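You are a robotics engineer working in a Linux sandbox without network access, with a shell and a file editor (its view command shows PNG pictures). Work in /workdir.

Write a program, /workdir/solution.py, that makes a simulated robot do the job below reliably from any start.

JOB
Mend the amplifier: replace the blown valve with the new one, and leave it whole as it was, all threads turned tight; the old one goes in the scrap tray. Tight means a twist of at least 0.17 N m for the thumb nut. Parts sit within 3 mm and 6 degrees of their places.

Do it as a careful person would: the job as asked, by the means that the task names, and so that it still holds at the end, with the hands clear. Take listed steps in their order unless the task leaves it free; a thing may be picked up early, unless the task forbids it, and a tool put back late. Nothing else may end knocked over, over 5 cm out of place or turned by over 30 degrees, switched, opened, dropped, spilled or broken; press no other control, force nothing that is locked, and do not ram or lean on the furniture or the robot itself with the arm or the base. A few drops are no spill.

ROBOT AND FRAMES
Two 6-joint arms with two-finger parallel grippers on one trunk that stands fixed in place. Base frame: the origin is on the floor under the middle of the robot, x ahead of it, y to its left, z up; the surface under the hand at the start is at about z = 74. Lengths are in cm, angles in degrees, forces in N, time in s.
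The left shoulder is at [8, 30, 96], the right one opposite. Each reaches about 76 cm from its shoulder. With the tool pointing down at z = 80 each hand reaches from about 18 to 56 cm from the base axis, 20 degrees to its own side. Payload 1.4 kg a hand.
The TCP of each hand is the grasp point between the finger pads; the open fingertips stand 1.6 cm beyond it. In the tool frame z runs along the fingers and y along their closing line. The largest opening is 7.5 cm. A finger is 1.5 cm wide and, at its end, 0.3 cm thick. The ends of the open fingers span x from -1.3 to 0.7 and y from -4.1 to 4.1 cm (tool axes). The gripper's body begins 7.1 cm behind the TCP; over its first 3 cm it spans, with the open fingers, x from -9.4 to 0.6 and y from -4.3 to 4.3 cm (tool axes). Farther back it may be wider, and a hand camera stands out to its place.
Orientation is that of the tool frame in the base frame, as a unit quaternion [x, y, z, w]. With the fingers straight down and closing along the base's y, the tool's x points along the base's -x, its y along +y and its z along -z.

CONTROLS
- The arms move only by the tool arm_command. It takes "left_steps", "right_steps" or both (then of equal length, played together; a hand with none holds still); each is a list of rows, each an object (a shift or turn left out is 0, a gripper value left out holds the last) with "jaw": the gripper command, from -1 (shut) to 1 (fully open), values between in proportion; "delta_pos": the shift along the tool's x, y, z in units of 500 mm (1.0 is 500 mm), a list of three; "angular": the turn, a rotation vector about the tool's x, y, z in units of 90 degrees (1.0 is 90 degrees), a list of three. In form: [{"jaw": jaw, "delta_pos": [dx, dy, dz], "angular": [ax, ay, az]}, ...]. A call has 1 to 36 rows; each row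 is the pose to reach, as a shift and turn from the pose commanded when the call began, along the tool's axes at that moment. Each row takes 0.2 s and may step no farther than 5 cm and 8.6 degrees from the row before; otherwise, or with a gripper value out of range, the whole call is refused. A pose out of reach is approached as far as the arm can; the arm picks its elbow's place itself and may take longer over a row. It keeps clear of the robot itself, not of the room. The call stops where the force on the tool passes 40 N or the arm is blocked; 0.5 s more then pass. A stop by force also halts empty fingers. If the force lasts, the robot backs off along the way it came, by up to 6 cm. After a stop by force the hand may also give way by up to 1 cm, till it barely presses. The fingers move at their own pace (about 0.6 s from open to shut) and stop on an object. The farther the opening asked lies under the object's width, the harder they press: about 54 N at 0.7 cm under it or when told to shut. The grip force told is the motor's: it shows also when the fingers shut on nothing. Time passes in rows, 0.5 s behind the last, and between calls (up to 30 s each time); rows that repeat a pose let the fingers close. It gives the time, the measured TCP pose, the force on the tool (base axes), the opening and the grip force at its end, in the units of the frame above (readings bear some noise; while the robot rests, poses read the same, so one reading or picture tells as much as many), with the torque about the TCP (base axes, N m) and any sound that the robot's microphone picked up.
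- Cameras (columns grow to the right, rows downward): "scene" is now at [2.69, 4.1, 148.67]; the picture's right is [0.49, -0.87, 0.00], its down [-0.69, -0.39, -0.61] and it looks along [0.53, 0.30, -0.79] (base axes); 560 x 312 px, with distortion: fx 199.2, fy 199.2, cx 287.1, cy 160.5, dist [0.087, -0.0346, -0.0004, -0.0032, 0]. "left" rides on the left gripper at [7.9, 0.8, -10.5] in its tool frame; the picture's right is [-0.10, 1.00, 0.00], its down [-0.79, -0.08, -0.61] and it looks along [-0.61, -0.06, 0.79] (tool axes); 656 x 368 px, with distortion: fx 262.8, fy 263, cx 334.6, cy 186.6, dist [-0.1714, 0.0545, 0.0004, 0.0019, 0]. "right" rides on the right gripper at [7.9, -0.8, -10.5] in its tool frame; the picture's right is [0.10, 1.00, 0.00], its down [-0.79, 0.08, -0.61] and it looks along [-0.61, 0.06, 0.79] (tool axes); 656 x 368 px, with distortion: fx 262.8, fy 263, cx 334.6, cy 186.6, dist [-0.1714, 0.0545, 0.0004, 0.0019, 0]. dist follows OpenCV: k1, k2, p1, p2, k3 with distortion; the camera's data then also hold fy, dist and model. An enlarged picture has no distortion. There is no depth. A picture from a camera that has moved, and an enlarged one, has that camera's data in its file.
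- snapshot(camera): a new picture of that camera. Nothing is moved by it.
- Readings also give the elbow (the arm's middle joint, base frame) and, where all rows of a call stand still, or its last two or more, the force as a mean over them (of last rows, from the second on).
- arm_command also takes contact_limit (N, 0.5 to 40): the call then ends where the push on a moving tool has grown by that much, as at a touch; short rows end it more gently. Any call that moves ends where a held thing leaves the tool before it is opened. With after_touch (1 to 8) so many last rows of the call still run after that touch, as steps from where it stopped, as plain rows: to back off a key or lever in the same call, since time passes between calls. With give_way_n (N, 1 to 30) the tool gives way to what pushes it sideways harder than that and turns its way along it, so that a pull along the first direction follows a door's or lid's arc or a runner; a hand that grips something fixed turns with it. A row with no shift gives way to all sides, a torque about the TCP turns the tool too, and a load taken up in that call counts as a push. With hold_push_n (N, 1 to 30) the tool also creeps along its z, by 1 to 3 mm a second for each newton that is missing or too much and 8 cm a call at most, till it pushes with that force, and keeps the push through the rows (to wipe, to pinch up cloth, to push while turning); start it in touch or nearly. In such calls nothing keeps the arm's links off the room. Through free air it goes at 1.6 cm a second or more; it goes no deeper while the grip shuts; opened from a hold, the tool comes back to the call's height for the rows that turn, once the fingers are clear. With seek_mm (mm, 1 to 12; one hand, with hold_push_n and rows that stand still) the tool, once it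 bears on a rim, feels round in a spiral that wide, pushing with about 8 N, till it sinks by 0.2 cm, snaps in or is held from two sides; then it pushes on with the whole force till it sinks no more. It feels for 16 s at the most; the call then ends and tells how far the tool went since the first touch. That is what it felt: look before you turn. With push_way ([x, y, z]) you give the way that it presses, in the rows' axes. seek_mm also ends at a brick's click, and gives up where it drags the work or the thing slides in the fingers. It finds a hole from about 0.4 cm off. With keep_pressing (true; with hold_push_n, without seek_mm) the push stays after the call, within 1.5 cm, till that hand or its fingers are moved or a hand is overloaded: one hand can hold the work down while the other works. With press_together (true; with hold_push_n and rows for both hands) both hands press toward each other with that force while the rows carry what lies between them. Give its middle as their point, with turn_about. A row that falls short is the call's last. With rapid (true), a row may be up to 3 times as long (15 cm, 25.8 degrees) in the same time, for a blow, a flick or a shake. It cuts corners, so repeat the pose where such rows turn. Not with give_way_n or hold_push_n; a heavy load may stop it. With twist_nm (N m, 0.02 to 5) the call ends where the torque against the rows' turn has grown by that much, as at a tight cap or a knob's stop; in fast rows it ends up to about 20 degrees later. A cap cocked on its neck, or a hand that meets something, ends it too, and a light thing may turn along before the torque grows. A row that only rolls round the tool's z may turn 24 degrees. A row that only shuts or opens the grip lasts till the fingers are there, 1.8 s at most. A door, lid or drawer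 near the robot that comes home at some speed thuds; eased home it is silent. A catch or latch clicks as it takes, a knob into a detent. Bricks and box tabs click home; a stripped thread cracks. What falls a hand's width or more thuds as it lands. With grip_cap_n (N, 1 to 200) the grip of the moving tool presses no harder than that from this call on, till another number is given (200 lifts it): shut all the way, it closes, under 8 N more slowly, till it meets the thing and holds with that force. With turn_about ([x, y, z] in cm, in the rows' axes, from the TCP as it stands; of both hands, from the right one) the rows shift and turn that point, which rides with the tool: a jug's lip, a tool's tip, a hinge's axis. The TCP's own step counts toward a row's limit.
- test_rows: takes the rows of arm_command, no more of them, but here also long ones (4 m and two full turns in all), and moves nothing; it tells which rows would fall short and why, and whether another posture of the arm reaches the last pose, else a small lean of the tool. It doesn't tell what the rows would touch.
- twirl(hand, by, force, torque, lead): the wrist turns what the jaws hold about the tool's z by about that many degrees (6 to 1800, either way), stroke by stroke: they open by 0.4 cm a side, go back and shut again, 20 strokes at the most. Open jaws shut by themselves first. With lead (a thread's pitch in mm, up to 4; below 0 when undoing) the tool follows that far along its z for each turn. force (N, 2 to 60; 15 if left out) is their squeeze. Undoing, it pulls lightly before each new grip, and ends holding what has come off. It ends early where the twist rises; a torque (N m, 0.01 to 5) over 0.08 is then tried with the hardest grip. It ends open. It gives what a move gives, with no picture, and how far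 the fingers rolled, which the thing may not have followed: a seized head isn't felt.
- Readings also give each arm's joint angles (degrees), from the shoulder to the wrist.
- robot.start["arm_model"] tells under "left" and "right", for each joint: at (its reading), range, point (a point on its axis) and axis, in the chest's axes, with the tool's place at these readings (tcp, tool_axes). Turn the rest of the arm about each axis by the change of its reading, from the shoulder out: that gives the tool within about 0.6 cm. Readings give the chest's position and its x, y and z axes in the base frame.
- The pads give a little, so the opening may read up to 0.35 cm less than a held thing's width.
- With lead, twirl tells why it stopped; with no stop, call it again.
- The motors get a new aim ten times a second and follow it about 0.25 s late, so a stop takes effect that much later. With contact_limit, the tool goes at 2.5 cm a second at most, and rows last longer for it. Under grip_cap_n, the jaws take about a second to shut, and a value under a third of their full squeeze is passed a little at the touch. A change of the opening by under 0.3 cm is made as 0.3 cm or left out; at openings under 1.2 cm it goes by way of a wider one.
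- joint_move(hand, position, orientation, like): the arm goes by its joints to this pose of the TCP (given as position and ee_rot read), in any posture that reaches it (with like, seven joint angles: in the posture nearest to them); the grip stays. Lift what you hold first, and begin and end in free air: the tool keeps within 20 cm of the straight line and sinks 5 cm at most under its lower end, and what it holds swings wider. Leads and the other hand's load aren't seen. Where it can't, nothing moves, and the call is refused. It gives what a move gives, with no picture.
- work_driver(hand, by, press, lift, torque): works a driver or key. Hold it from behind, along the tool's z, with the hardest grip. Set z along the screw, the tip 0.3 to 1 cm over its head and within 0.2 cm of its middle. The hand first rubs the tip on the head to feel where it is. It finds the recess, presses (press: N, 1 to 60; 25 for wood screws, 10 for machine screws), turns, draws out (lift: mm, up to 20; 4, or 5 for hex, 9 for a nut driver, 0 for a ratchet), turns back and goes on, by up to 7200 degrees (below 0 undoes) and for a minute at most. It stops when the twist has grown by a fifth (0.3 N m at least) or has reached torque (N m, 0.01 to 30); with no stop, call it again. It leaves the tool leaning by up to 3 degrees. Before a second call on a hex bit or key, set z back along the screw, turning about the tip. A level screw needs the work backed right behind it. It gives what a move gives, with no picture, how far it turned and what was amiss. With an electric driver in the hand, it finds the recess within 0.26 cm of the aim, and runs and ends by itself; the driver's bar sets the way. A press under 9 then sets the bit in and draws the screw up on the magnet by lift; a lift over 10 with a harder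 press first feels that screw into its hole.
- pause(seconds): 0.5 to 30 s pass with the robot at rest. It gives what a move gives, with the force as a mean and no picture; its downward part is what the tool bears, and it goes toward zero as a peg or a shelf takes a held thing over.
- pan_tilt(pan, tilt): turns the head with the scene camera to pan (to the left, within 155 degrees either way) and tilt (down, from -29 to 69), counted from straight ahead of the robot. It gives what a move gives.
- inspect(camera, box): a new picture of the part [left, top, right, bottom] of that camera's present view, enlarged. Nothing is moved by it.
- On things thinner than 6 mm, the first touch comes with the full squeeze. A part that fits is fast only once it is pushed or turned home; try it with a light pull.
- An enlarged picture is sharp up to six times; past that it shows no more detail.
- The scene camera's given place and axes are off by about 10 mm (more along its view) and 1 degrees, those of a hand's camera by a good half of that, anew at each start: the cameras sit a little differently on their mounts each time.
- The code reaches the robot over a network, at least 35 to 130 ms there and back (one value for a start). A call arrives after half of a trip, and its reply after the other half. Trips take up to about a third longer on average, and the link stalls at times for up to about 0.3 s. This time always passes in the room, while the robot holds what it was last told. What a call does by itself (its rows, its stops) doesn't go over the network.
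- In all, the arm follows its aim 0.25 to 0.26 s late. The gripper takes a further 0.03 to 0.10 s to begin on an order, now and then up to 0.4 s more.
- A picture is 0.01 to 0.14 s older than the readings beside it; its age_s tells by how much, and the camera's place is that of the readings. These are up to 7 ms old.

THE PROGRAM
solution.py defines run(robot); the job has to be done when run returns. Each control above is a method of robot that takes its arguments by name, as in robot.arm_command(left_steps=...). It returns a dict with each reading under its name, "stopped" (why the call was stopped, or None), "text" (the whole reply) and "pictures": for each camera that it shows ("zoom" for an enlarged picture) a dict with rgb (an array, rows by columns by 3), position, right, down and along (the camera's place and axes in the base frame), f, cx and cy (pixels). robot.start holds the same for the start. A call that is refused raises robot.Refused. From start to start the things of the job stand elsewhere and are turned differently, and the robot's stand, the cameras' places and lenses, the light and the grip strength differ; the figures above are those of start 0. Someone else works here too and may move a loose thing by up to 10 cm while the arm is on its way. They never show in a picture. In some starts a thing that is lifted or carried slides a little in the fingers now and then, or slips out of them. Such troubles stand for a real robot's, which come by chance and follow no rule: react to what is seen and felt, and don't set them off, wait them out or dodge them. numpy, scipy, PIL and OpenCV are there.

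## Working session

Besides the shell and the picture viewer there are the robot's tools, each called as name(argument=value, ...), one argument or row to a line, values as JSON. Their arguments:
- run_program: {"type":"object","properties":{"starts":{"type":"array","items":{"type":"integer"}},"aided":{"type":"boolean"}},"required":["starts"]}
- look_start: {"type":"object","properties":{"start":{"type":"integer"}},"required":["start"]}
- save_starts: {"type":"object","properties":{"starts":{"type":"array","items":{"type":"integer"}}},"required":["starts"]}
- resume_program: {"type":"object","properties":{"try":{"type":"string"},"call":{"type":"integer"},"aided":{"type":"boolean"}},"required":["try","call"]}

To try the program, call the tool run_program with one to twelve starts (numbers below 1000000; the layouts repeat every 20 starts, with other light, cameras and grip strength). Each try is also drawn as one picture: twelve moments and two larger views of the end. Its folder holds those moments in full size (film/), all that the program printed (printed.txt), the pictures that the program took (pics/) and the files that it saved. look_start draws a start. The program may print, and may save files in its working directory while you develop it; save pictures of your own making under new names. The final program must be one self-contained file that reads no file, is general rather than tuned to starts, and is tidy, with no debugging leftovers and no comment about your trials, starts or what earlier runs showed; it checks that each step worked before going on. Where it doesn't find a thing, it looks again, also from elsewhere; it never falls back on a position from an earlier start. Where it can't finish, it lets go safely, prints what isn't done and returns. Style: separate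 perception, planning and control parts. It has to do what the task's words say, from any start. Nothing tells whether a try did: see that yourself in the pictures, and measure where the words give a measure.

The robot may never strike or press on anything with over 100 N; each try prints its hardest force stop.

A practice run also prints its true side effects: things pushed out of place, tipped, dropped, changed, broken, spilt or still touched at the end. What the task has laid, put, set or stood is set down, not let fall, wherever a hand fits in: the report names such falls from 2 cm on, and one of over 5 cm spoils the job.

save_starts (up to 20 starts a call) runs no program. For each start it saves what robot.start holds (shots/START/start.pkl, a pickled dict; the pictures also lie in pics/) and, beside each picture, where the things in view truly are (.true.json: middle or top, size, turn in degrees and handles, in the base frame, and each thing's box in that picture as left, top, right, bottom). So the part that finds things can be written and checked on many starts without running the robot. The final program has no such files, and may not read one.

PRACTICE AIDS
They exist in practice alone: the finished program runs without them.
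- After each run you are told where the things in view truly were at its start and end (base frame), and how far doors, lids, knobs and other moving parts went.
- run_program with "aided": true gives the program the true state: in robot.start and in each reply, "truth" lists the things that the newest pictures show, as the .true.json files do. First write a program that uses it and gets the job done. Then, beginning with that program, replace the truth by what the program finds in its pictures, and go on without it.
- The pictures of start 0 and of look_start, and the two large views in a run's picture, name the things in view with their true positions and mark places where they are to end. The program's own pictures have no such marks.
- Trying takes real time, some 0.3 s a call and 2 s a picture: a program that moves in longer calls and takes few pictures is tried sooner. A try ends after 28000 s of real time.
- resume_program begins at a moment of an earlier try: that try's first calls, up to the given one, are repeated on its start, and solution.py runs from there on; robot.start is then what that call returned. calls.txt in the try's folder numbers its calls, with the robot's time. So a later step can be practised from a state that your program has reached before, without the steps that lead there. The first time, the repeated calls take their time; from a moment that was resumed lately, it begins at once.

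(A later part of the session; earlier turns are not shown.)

```bash
cd /workdir/dev; ls -la; wc -l p*.py; ls /workdir; ls /workdir/tries 2>/dev/null | tail -20
```

```text
total 320
drwxr-xr-x 3 agent agent  4096 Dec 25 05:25 .
drwxr-xr-x 7 agent agent  4096 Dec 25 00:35 ..
-rw-r--r-- 1 agent agent  5614 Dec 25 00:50 D1.pkl
-rw-r--r-- 1 agent agent   519 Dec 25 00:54 DF.pkl
-rw-r--r-- 1 agent agent  3199 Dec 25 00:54 bundle.py
-rw-r--r-- 1 agent agent  1582 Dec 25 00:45 dbg.py
-rw-r--r-- 1 agent agent   428 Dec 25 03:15 ed.py
-rw-r--r-- 1 agent agent  1135 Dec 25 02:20 f1.py
-rw-r--r-- 1 agent agent  1443 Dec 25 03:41 fr.py
-rw-r--r-- 1 agent agent  9391 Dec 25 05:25 hooks.py
-rw-r--r-- 1 agent agent   580 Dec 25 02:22 ld.py
-rw-r--r-- 1 agent agent   939 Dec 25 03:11 lg.py
-rw-r--r-- 1 agent agent  3394 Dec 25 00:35 lib0.py
-rwxr-xr-x 1 agent agent  1034 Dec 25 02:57 mk.py
-rw-r--r-- 1 agent agent   946 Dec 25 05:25 nut2.py
-rw-r--r-- 1 agent agent  1282 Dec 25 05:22 nutset.py
drwxr-xr-x 3 agent agent  4096 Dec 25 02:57 old
-rw-r--r-- 1 agent agent  4096 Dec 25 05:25 p0_geometry.py
-rw-r--r-- 1 agent agent  2828 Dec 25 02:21 p1_arm.py
-rw-r--r-- 1 agent agent 21218 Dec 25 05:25 p2_fit.py
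-rw-r--r-- 1 agent agent  9310 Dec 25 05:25 p2b_search.py
-rw-r--r-- 1 agent agent  6623 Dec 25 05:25 p3_models.py
-rw-r--r-- 1 agent agent  5518 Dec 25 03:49 p4_calib.py
-rw-r--r-- 1 agent agent  7980 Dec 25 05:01 p5_control.py
-rw-r--r-- 1 agent agent 10738 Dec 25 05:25 p6_world.py
-rw-r--r-- 1 agent agent 32264 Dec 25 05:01 p7_plan.py
-rw-r--r-- 1 agent agent 33768 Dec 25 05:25 p8_skills.py
-rw-r--r-- 1 agent agent  1901 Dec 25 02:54 pl1.py
-rw-r--r-- 1 agent agent  1954 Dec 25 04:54 pl2.py
-rw-r--r-- 1 agent agent  2023 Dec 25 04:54 pl2b.py
-rw-r--r-- 1 agent agent  1019 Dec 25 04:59 pl3.py
-rw-r--r-- 1 agent agent  4282 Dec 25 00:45 poses5.pkl
-rw-r--r-- 1 agent agent  1270 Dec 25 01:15 rect.py
-rw-r--r-- 1 agent agent  1428 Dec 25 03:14 rp.py
-rw-r--r-- 1 agent agent  1312 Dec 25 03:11 st1.py
-rw-r--r-- 1 agent agent  2239 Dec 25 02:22 st2.py
-rw-r--r-- 1 agent agent  1069 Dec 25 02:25 st3.py
-rw-r--r-- 1 agent agent  1416 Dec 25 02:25 st4.py
-rw-r--r-- 1 agent agent  1360 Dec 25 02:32 st5.py
-rw-r--r-- 1 agent agent   475 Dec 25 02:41 st6.py
-rw-r--r-- 1 agent agent 10891 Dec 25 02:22 survey.pkl
-rw-r--r-- 1 agent agent   220 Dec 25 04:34 t.py
-rwxr-xr-x 1 agent agent   395 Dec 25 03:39 tr.sh
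-rw-r--r-- 1 agent agent   484 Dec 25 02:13 v1.py
-rw-r--r-- 1 agent agent   400 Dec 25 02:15 v2.py
-rw-r--r-- 1 agent agent  1032 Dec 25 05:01 x_drop.py
-rw-r--r-- 1 agent agent   853 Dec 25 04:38 x_twist.py
   141 p0_geometry.py
    60 p1_arm.py
   425 p2_fit.py
   163 p2b_search.py
   131 p3_models.py
   113 p4_calib.py
   178 p5_control.py
   202 p6_world.py
   619 p7_plan.py
   721 p8_skills.py
    28 pl1.py
    26 pl2.py
    28 pl2b.py
    14 pl3.py
  2849 total
dev
kin0.py
mont.py
pics
runs
shots
solution.py
start0
tab.py
```

```bash
cd /workdir/dev; cat p6_world.py; cat p3_models.py
```

```text
# =============================================================================
# Perception: the things of the job and where they are
# =============================================================================

PINCH = np.array([-0.1, 0.0, 0.9])


def standing(period):
    """The ways to stand for a thing that looks the same after turning by `period`."""
    return turn_z(np.arange(0, period, 15.0))


def lying(middle, height, tilt):
    """The ways to lie for a round thing, with its middle over the origin."""
    return standing(360) @ shift(0, 0, height) @ turn_y(tilt) @ shift(0, 0, -middle)


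def face_roughness(view, centre):
    """How much the brightness changes across a flat nut's upper face, between its hole and its rim."""
    radii, angles = np.linspace(0.42, 0.98, 15)[:, None], np.linspace(0, 2 * np.pi, 48, endpoint=False)
    points = centre + np.stack([radii * np.cos(angles), radii * np.sin(angles), 0 * radii * angles], -1)
    pixels, depth = view.project(points)
    shade = np.log(view.colours(pixels, round(max(0.7, 0.02 * view.f / depth.mean()), 1)).mean(-1) + 20)
    return np.abs(shade[4:] + shade[:-4] - 2 * shade[2:-2]).max(0).mean()


def flat_nut(view, pose):
    """The pose of a nut that lies flat at about `pose`. Its collar shows if it is upside down."""
    upright = pose[2, 2] > 0
    face = apply(pose, (0, 0, NUT_HEIGHT if upright else COLLAR))
    if face_roughness(view, face) < 0.06:
        return shift(face - NUT_HEIGHT * UP)
    return shift(face + COLLAR * UP) @ turn_y(180)


class Thing:
    """A thing of the job. It stands at `offset` from its carrier, or else in the base frame.

    `seat` is its place on the amplifier, `grasp` the number of its latest grasp, and `bias`
    the error, in the tool's frame, of its fit when it is in a hand. A fit with more support
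    than `sure` leaves no doubt.
    """

    def __init__(self, name, solids, attitudes, seat=None, bulk=None, sure=0.62):
        self.name, self.solids, self.attitudes, self.seat, self.sure = name, solids, attitudes, seat, sure
        self.bulk, self.balls = bulk or solids, cover(solids)
        self.slopes = np.unique(np.rint(angle_between(attitudes[:, :3, 2], UP)))
        self.known, self.carrier, self.offset = False, None, None
        self.grasp, self.bias = None, np.eye(4)

    @property
    def pose(self):
        return self.offset if self.carrier is None else self.carrier.pose @ self.offset

    def middle(self, pose=None):
        return apply(self.pose if pose is None else pose, bounding_ball(self.solids)[0])

    def bottom(self, pose):
        return apply(pose, corners_of(self.solids))[:, 2].min()

    def shown_in(self, view):
        return view.without_glare() if self.solids is NUT else view

    def put(self, pose, carrier=None):
        self.known, self.carrier = True, carrier
        self.offset = pose if carrier is None else inverse(carrier.pose) @ pose

    def lose(self):
        self.put(self.pose)
        self.known = False


class World:
    """What is believed about the table, and how pictures correct it."""

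    def __init__(self, calibration, arms):
        self.calibration, self.arms, self.table = calibration, arms, TableMap()
        valve_seat, valve_attitudes = shift(0, 0, DECK + 0.1), lying(4, 1.5, 92)
        nut_attitudes = np.vstack([standing(1), lying(0.7, NUT_RADIUS, 90), [shift(0, 0, NUT_HEIGHT) @ turn_y(180)]])
        self.chassis = Thing("amplifier", CHASSIS, standing(360))
        self.nuts = [Thing("thumb nut", NUT, nut_attitudes, shift(x, 0, DECK + CAGE_HEIGHT)) for x in (-STUD_X, STUD_X)]
        self.cage = Thing("guard cage", CAGE, standing(180), shift(0, 0, DECK), CAGE_BULK)
        self.bar = Thing("keeper bar", BAR, standing(180), shift(0, 0, DECK + SHIELD_HEIGHT), sure=0.7)
        self.shield = Thing("valve shield", SHIELD, np.vstack([standing(1), lying(4.4, 2.04, 90)]), shift(0, 0, DECK))
        self.old_valve = Thing("blown valve", valve_solids("brown"), valve_attitudes, valve_seat, sure=0.73)
        self.new_valve = Thing("new valve", valve_solids("black"), valve_attitudes, valve_seat, sure=0.73)
        self.tray = Thing("scrap tray", TRAY, standing(180), bulk=TRAY_BULK)
        self.stand = Thing("valve stand", STAND, standing(180))
        self.covers = [*self.nuts, self.cage, self.bar, self.shield]
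        self.things = [self.chassis, *self.covers, self.old_valve, self.new_valve, self.tray, self.stand]
        self.chassis.carrier, self.chassis.offset = calibration, np.eye(4)
        for part in (*self.covers, self.old_valve):
            part.carrier, part.offset = self.chassis, part.seat

    def load(self, arm):
        return next((thing for thing in self.things if thing.carrier is arm), None)

    def fitted(self, part):
        return part.carrier is self.chassis

    def present(self):
        return [thing for thing in self.things if (self.chassis if self.fitted(thing) else thing).known]

    def shape(self, thing):
        """A thing's solids with those of the parts fitted to it."""
        return thing.solids + [solid.shifted(part.offset[:3, 3])
                               for part in self.things if part.carrier is thing for solid in part.solids]

    def arm_body(self, arm):
        return np.eye(4), [Balls(*arm_balls(arm.hand, arm.true_joints, arm.opening))]

    def own_bodies(self, view):
        """The robot as a view shows it."""
        return [(np.eye(4), TRUNK)] + [(arm.pose, finger_solids(arm.opening)) if hand == view.camera
                                       else self.arm_body(arm) for hand, arm in self.arms.items()]

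    def surroundings(self, view, thing):
        return self.own_bodies(view) + [(other.pose, other.solids) for other in self.present()
                                        if other is not thing and other.carrier is not thing]

    def map_table(self, view):
        colour, self.table = self.table.colour_in(view), TableMap()
        resting = [(thing.pose, thing.solids) for thing in self.present()]
        self.table.update(view, colour, resting, self.own_bodies(view))

    def fit_fingers(self, view, before=None):
        """Fit the fingers in their own camera's view, going on from an earlier fit."""
        view.pose = CAMERA_MOUNT[view.camera]
        pose, doubt = np.eye(4), spread(view.pose, (0.4, 0.4, 0.7), 0.4)
        if before:
            pose, doubt = before.pose, 2 * before.covariance + 0.003 * doubt
        return fit_body([view], pose, finger_solids(self.arms[view.camera].opening), doubt, spacing=4)

    def observe_amplifier(self, view):
        """Learn from a picture of the amplifier. Returns the fit if it is good enough."""
        calibration = self.calibration
        calibration.loosen_amplifier(0.02, 0.05)
        doubt = 2 * calibration.amplifier_doubt(view) + spread(view.pose, 0.1, 0.3)
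        fit = fit_body([view], calibration.amplifier, self.shape(self.chassis), doubt,
                       self.surroundings(view, self.chassis))
        if fit.support < 0.6 or fit.amount < 40 or calibration.surprise(view, fit)[2] > 7:
            return None
        calibration.learn(view, fit)
        view.pose = calibration.true_camera(view.camera, view.reported, view.joints)
        return fit

    def fit_resting(self, view, thing, guess, distance, angle):
        """Fit a thing that may have slid and turned on the table by about so much."""
        freedom = spread(shift(thing.middle(guess)), (distance, distance, 0.05), (0.3, 0.3, angle))
        fit = fit_body([thing.shown_in(view)], guess, self.shape(thing), self.calibration.camera_doubt(view) + freedom,
                       self.surroundings(view, thing), spacing=5)
        if thing is not self.chassis:
            # The distance told by its size is about as doubtful as the height of the table.
            ray, sunk = thing.middle(fit.pose) - view.pose[:3, 3], TABLE - thing.bottom(fit.pose)
            fit.pose = shift(0.4 * sunk * ray[2] * ray / (ray @ ray)) @ fit.pose
        return fit

    def fit_gripped(self, view, thing, distance, angle):
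        """Fit a thing that may have slid and swung between the fingers by about so much."""
        tool = self.arms[view.camera].pose
        freedom = spread(tool @ shift(PINCH), (distance, 0.04, distance), (0.4, angle, 0.4))
        bias = tool @ thing.bias @ inverse(tool)
        fit = fit_body([thing.shown_in(view)], bias @ thing.pose, thing.solids, freedom,
                       self.surroundings(view, thing), spacing=5)
        fit.pose = inverse(bias) @ fit.pose
        return fit

    def fit_seated(self, view, part):
        """Fit a part that should be sitting on its seat."""
        pose = self.chassis.pose @ part.seat
        freedom = spread(shift(part.middle(pose)), (0.12, 0.12, 0.5), (1.5, 1.5, 1.5))
        return fit_body([view], pose, part.solids, freedom, self.surroundings(view, part), spacing=5)

    def tray_is_filled(self, view):
        """Whether something covers a part of the tray's floor."""
        x, y = combinations(np.linspace(-5.5, 5.5, 34), np.linspace(-4, 4, 25))
        pixels, depth = view.project(apply(self.tray.pose, np.column_stack([x, y, 0 * x + TRAY_FLOOR])))
        seen = view.contains(pixels) & (view.cast(pixels, self.own_bodies(view))[0] > depth)
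        return (warmth(view.colours(pixels[None])[0][seen]) > -0.08).sum() > 20

    def guesses(self, view, thing):
        """Where in a view a lost thing may be, the likeliest first."""
        found = scan(thing.shown_in(view), self.table, self.shape(thing), thing.attitudes,
                     self.surroundings(view, thing), 4)
        if thing is not self.chassis and thing.offset is not None:
            found.sort(key=lambda hit: 0.003 * np.linalg.norm(thing.middle(hit[1]) - thing.middle()) - hit[0])
        return [pose for score, pose in found if score > 0.1]

    def recognise(self, view, thing, near, radius):
        """The pose of a thing that a view shows within `radius` of a point, if it does."""
        others, fits = self.surroundings(view, thing), []
        for slope in thing.slopes:
            attitudes = thing.attitudes[np.abs(angle_between(thing.attitudes[:, :3, 2], UP) - slope) < 1]
            found = search(thing.shown_in(view), self.table, self.shape(thing), attitudes, near, radius, others,
                           2 if slope == 90 else 1)
            fits += [self.fit_resting(view, thing, guess, 0.8, 8) for score, guess in found if score > 0.15]
        best = max(fits, key=lambda fit: fit.support, default=None)
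        if best is None or best.support < thing.sure:
            return None
        return flat_nut(view, best.pose) if thing in self.nuts and abs(best.pose[2, 2]) > 0.9 else best.pose


# =============================================================================
# Perception: shapes of the parts. The amplifier's frame stands on the table under
# the middle socket, x along the row of valves, y toward the back.
# =============================================================================

TABLE = 74.0
DECK, SOCKET_TOP = 5.4, 6.85
STUD_X, STUD_TOP = 6.8, 17.3
NUT_RADIUS, NUT_HEIGHT, COLLAR = 1.23, 1.3, 0.3
CAGE_HEIGHT, HANDLE_HEIGHT = 10.6, 2.0
SHIELD_HEIGHT = 8.8
BAR_HEIGHT = 0.8

CHASSIS = [
    box((-12, 12), (-4.02, 11.57), (0.56, DECK), "cream", 1, 0.3),
    box((-10.18, -3.02), (6.4, 9.16), (DECK, 11), "slate"),
    box((3.82, 9.8), (6.4, 9.16), (DECK, 11), "slate"),
    box((-9.45, -3.75), (4.8, 10.6), (6.1, 10.18), "slate", 0.6, 0.5),
    box((4.6, 9.12), (4.8, 10.6), (6.1, 10.18), "slate", 0.6, 0.5),
    Cylinder(0.3, 7.77, 1.37, DECK, 10.6, "steel", 0.5),
    Cylinder(0, 0, 1.63, DECK, SOCKET_TOP, "china", 0.5),
    disc(0, 0, 1.05, SOCKET_TOP, "groove"),
    disc(0, 0, 0.7, SOCKET_TOP + 0.01, "china"),
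] + [solid for side in (-1, 1) for solid in (
    Cylinder(side * STUD_X, 0, 0.295, DECK, STUD_TOP - 0.1, "steel"),
    Cylinder(side * 4.2, 0, 1.1, DECK, 6.7, "china", 0.3),
    Cylinder(side * 4.2, 0, 0.9, 6.7, 11.1, "glass", 0))]


def cage_solids():
    x, y, half = 8.23, 2.68, 0.14
    solids = [box((-8.5, 8.5), (-2.8, 2.8), (10.33, CAGE_HEIGHT), "slate"),
              box((-2.39, 2.39), (-0.7, 0.7), (10.3, CAGE_HEIGHT + HANDLE_HEIGHT), "brown", 1, 0.15)]

    def strip(x0, x1, y0, y1, heights, weight):
        solids.append(box((x0 - half, x1 + half), (y0 - half, y1 + half), heights, "black", weight, creases=False))

    for side in (-1, 1):
        for place in np.linspace(-x, x, 8):
            strip(place, place, side * y, side * y, (0.6, 9.6), 0.4)
        for place in (-1.0, 1.0):
            strip(side * x, side * x, place, place, (0.6, 9.6), 0.4)
        for heights in ((0, 0.6), (9.6, 10.33)):
            strip(-x, x, side * y, side * y, heights, 0.7)
            strip(side * x, side * x, 2 * half - y, y - 2 * half, heights, 0.7)
    return solids


CAGE = cage_solids()
CAGE_BULK = [box((-8.5, 8.5), (-2.8, 2.8), (0, CAGE_HEIGHT), "slate"), CAGE[1]]
NUT = [Cylinder(0, 0, NUT_RADIUS, COLLAR + 0.01, NUT_HEIGHT - 0.01, "knurl", 0.3), Cylinder(0, 0, 0.68, 0, COLLAR, "knurl", 0.3),
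       disc(0, 0, NUT_RADIUS, NUT_HEIGHT, "brass", 2), disc(0, 0, 0.34, NUT_HEIGHT + 0.01, "knurl", 1.5),
       disc(0, 0, NUT_RADIUS, COLLAR, "brass", 2), disc(0, 0, 0.34, -0.01, "groove", 1.5)]
SHIELD = [Cylinder(0, 0, 2.04, 0, SHIELD_HEIGHT, "red"), disc(0, 0, 1.09, SHIELD_HEIGHT, "maroon")]
BAR = [box((-7.59, 7.59), (-0.89, 0.89), (0, BAR_HEIGHT), "brown")] + [
    disc(x, 0, 0.4, BAR_HEIGHT, "groove") for x in (-STUD_X, STUD_X)]


def valve_solids(base_colour):
    return [Cylinder(0, 0, 0.98, 0.15, 1.35, "slate", 0.15),
            Cylinder(0, 0, 1.57, 1.35, 2.82, base_colour, 1.5),
            Cylinder(0, 0, 1.43, 2.82, 6.7, "glass", 0.6),
            Cylinder(0, 0, 1.1, 6.7, 7.8, "glass", 0)]


TRAY_FLOOR = 0.4
TRAY = [Hull([(sx * (6.47 - inset - dx), sy * (4.97 - inset - dy), z) for inset, z in ((0, 3), (0.22, 0))
              for dx, dy in ((0, 0.5), (0.5, 0)) for sx in (-1, 1) for sy in (-1, 1)], "blue", creases=False)]
TRAY_BULK = [box((-6.1, 6.1), (-4.6, 4.6), (0, TRAY_FLOOR), "blue")] + [solid for side in (-1, 1) for solid in (
    box((-6.5, 6.5), (side * 4.6, side * 5), (0, 3), "blue"), box((side * 6.1, side * 6.5), (-4.6, 4.6), (0, 3), "blue"))]
STAND = [box((-5.2, 5.2), (-2.5, 2.5), (0, 1.8), "wood", 1, 0.15)] + [disc(x, 0, 1.05, 1.8, "groove") for x in (-2.7, 2.7)]

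CAMERA_MOUNT = {hand: frame((7.92, 0.76 * side, -10.5), (-0.6087, -0.0597 * side, 0.7912), (-0.0975 * side, 0.9952, 0))
                for hand, side in SIDE.items()}


def finger_solids(opening):
    """The gripper in its tool frame. Each section is (front x, back x, z, pad, thickness)."""
    solids = [box((-9.4, 0.7), (-opening / 2 - 3.3, opening / 2 + 3.3), (-10, -4.99), "black", 0)]
    for side in (-1, 1):
        def corners(*points):
            return [(x, side * (opening / 2 - 0.04 + y), z) for x, y, z in points]
        tip = corners((0.72, 0, 1.37), (-0.48, 0, 1.55), (0.72, 0.216, 1.37), (-0.48, 0.216, 1.55))
        knee = corners((0.676, 0.068, -0.97), (-2.75, 0.068, -0.97), (0.676, 0.645, -0.97), (-2.75, 0.3, -0.97))
        root = corners((0.536, 0.433, -5), (-6.42, 0.433, -5), (0.536, 2.463, -5), (-6.42, 0.5, -5))
        solids += [Hull(tip + knee, "black", creases=False), Hull(knee + root, "black", creases=False)]
    return solids


TRUNK = [box((-10, 14), (-38, 38), (70, 92), "black", 0)]


def balls(xs, ys, zs, radius):
    """Rows of x, y, z and radius for a lattice of balls."""
    return np.column_stack(combinations(xs, ys, zs, radius))


def cover(solids):
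    """A lattice of balls that fills the box around some solids."""
    corners = corners_of(solids)
    low, high = corners.min(0), corners.max(0)
    radius = min(2.1, (high - low).min() / 2)
    counts = np.ceil((high - low - 2 * radius) / (1.5 * radius) - 0.01).astype(int) + 1
    return balls(*map(np.linspace, low + radius, high - radius, counts), 1.2 * radius)


def finger_balls(opening):
    sections = ((1.2, -0.35, 0.33), (0.5, -0.9, 0.4), (-0.3, -1.6, 0.5), (-1.3, -2.5, 0.7),
                (-2.7, -3.6, 0.95), (-4.3, -5.0, 1.25), (-6.0, -7.0, 1.8))
    return np.vstack([balls(np.linspace(back, 0.7 - 0.9 * radius, 3), side * (opening / 2 + radius - 0.2), z, radius)
                      for z, back, radius in sections for side in (-1, 1)])


LINK_BALLS = {
    1: balls(0, 0, (14, 20, 26), 4.5),
    2: balls(-6, 0, (1, 6, 11, 16, 20), 3.8),
    3: np.vstack([balls(0, 0, 0, 4.3), balls(-3, 0, 3, 3.8)]),
    4: np.vstack([balls((-4.5, -7.5), 0, 0.5, 3.8), balls(-6.5, 0, -3, 3.3)]),
    6: np.vstack([balls((-7.8, -4.4, -1), (-3, 0, 3), -8.6, 2.0), balls(-4.4, 0, (-11.5, -14.5, -17.5), 3.4),
                  balls(-8.5, np.linspace(-3.4, 3.4, 5), -8, 1.3), balls(-8.5, (-3.4, 3.4), -9.4, 1.3),
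                  balls(-8, 0, -11.5, 2.0), balls((0, 2, 4, 6), 0, -11.2, 1.0), balls(8.5, 0, -11.3, 2.2)])}


def arm_balls(hand, joints, opening, load=np.zeros((0, 4))):
    """Centres and radii of balls that cover an arm, and a load given in its tool frame."""
    frames = arm_frames(hand, joints)
    groups = [(6, finger_balls(opening)), *LINK_BALLS.items(), (6, load)]
    return (np.concatenate([apply(frames[link], rows[:, :3]) for link, rows in groups], -2),
            np.concatenate([rows[:, 3] for _, rows in groups]))
```

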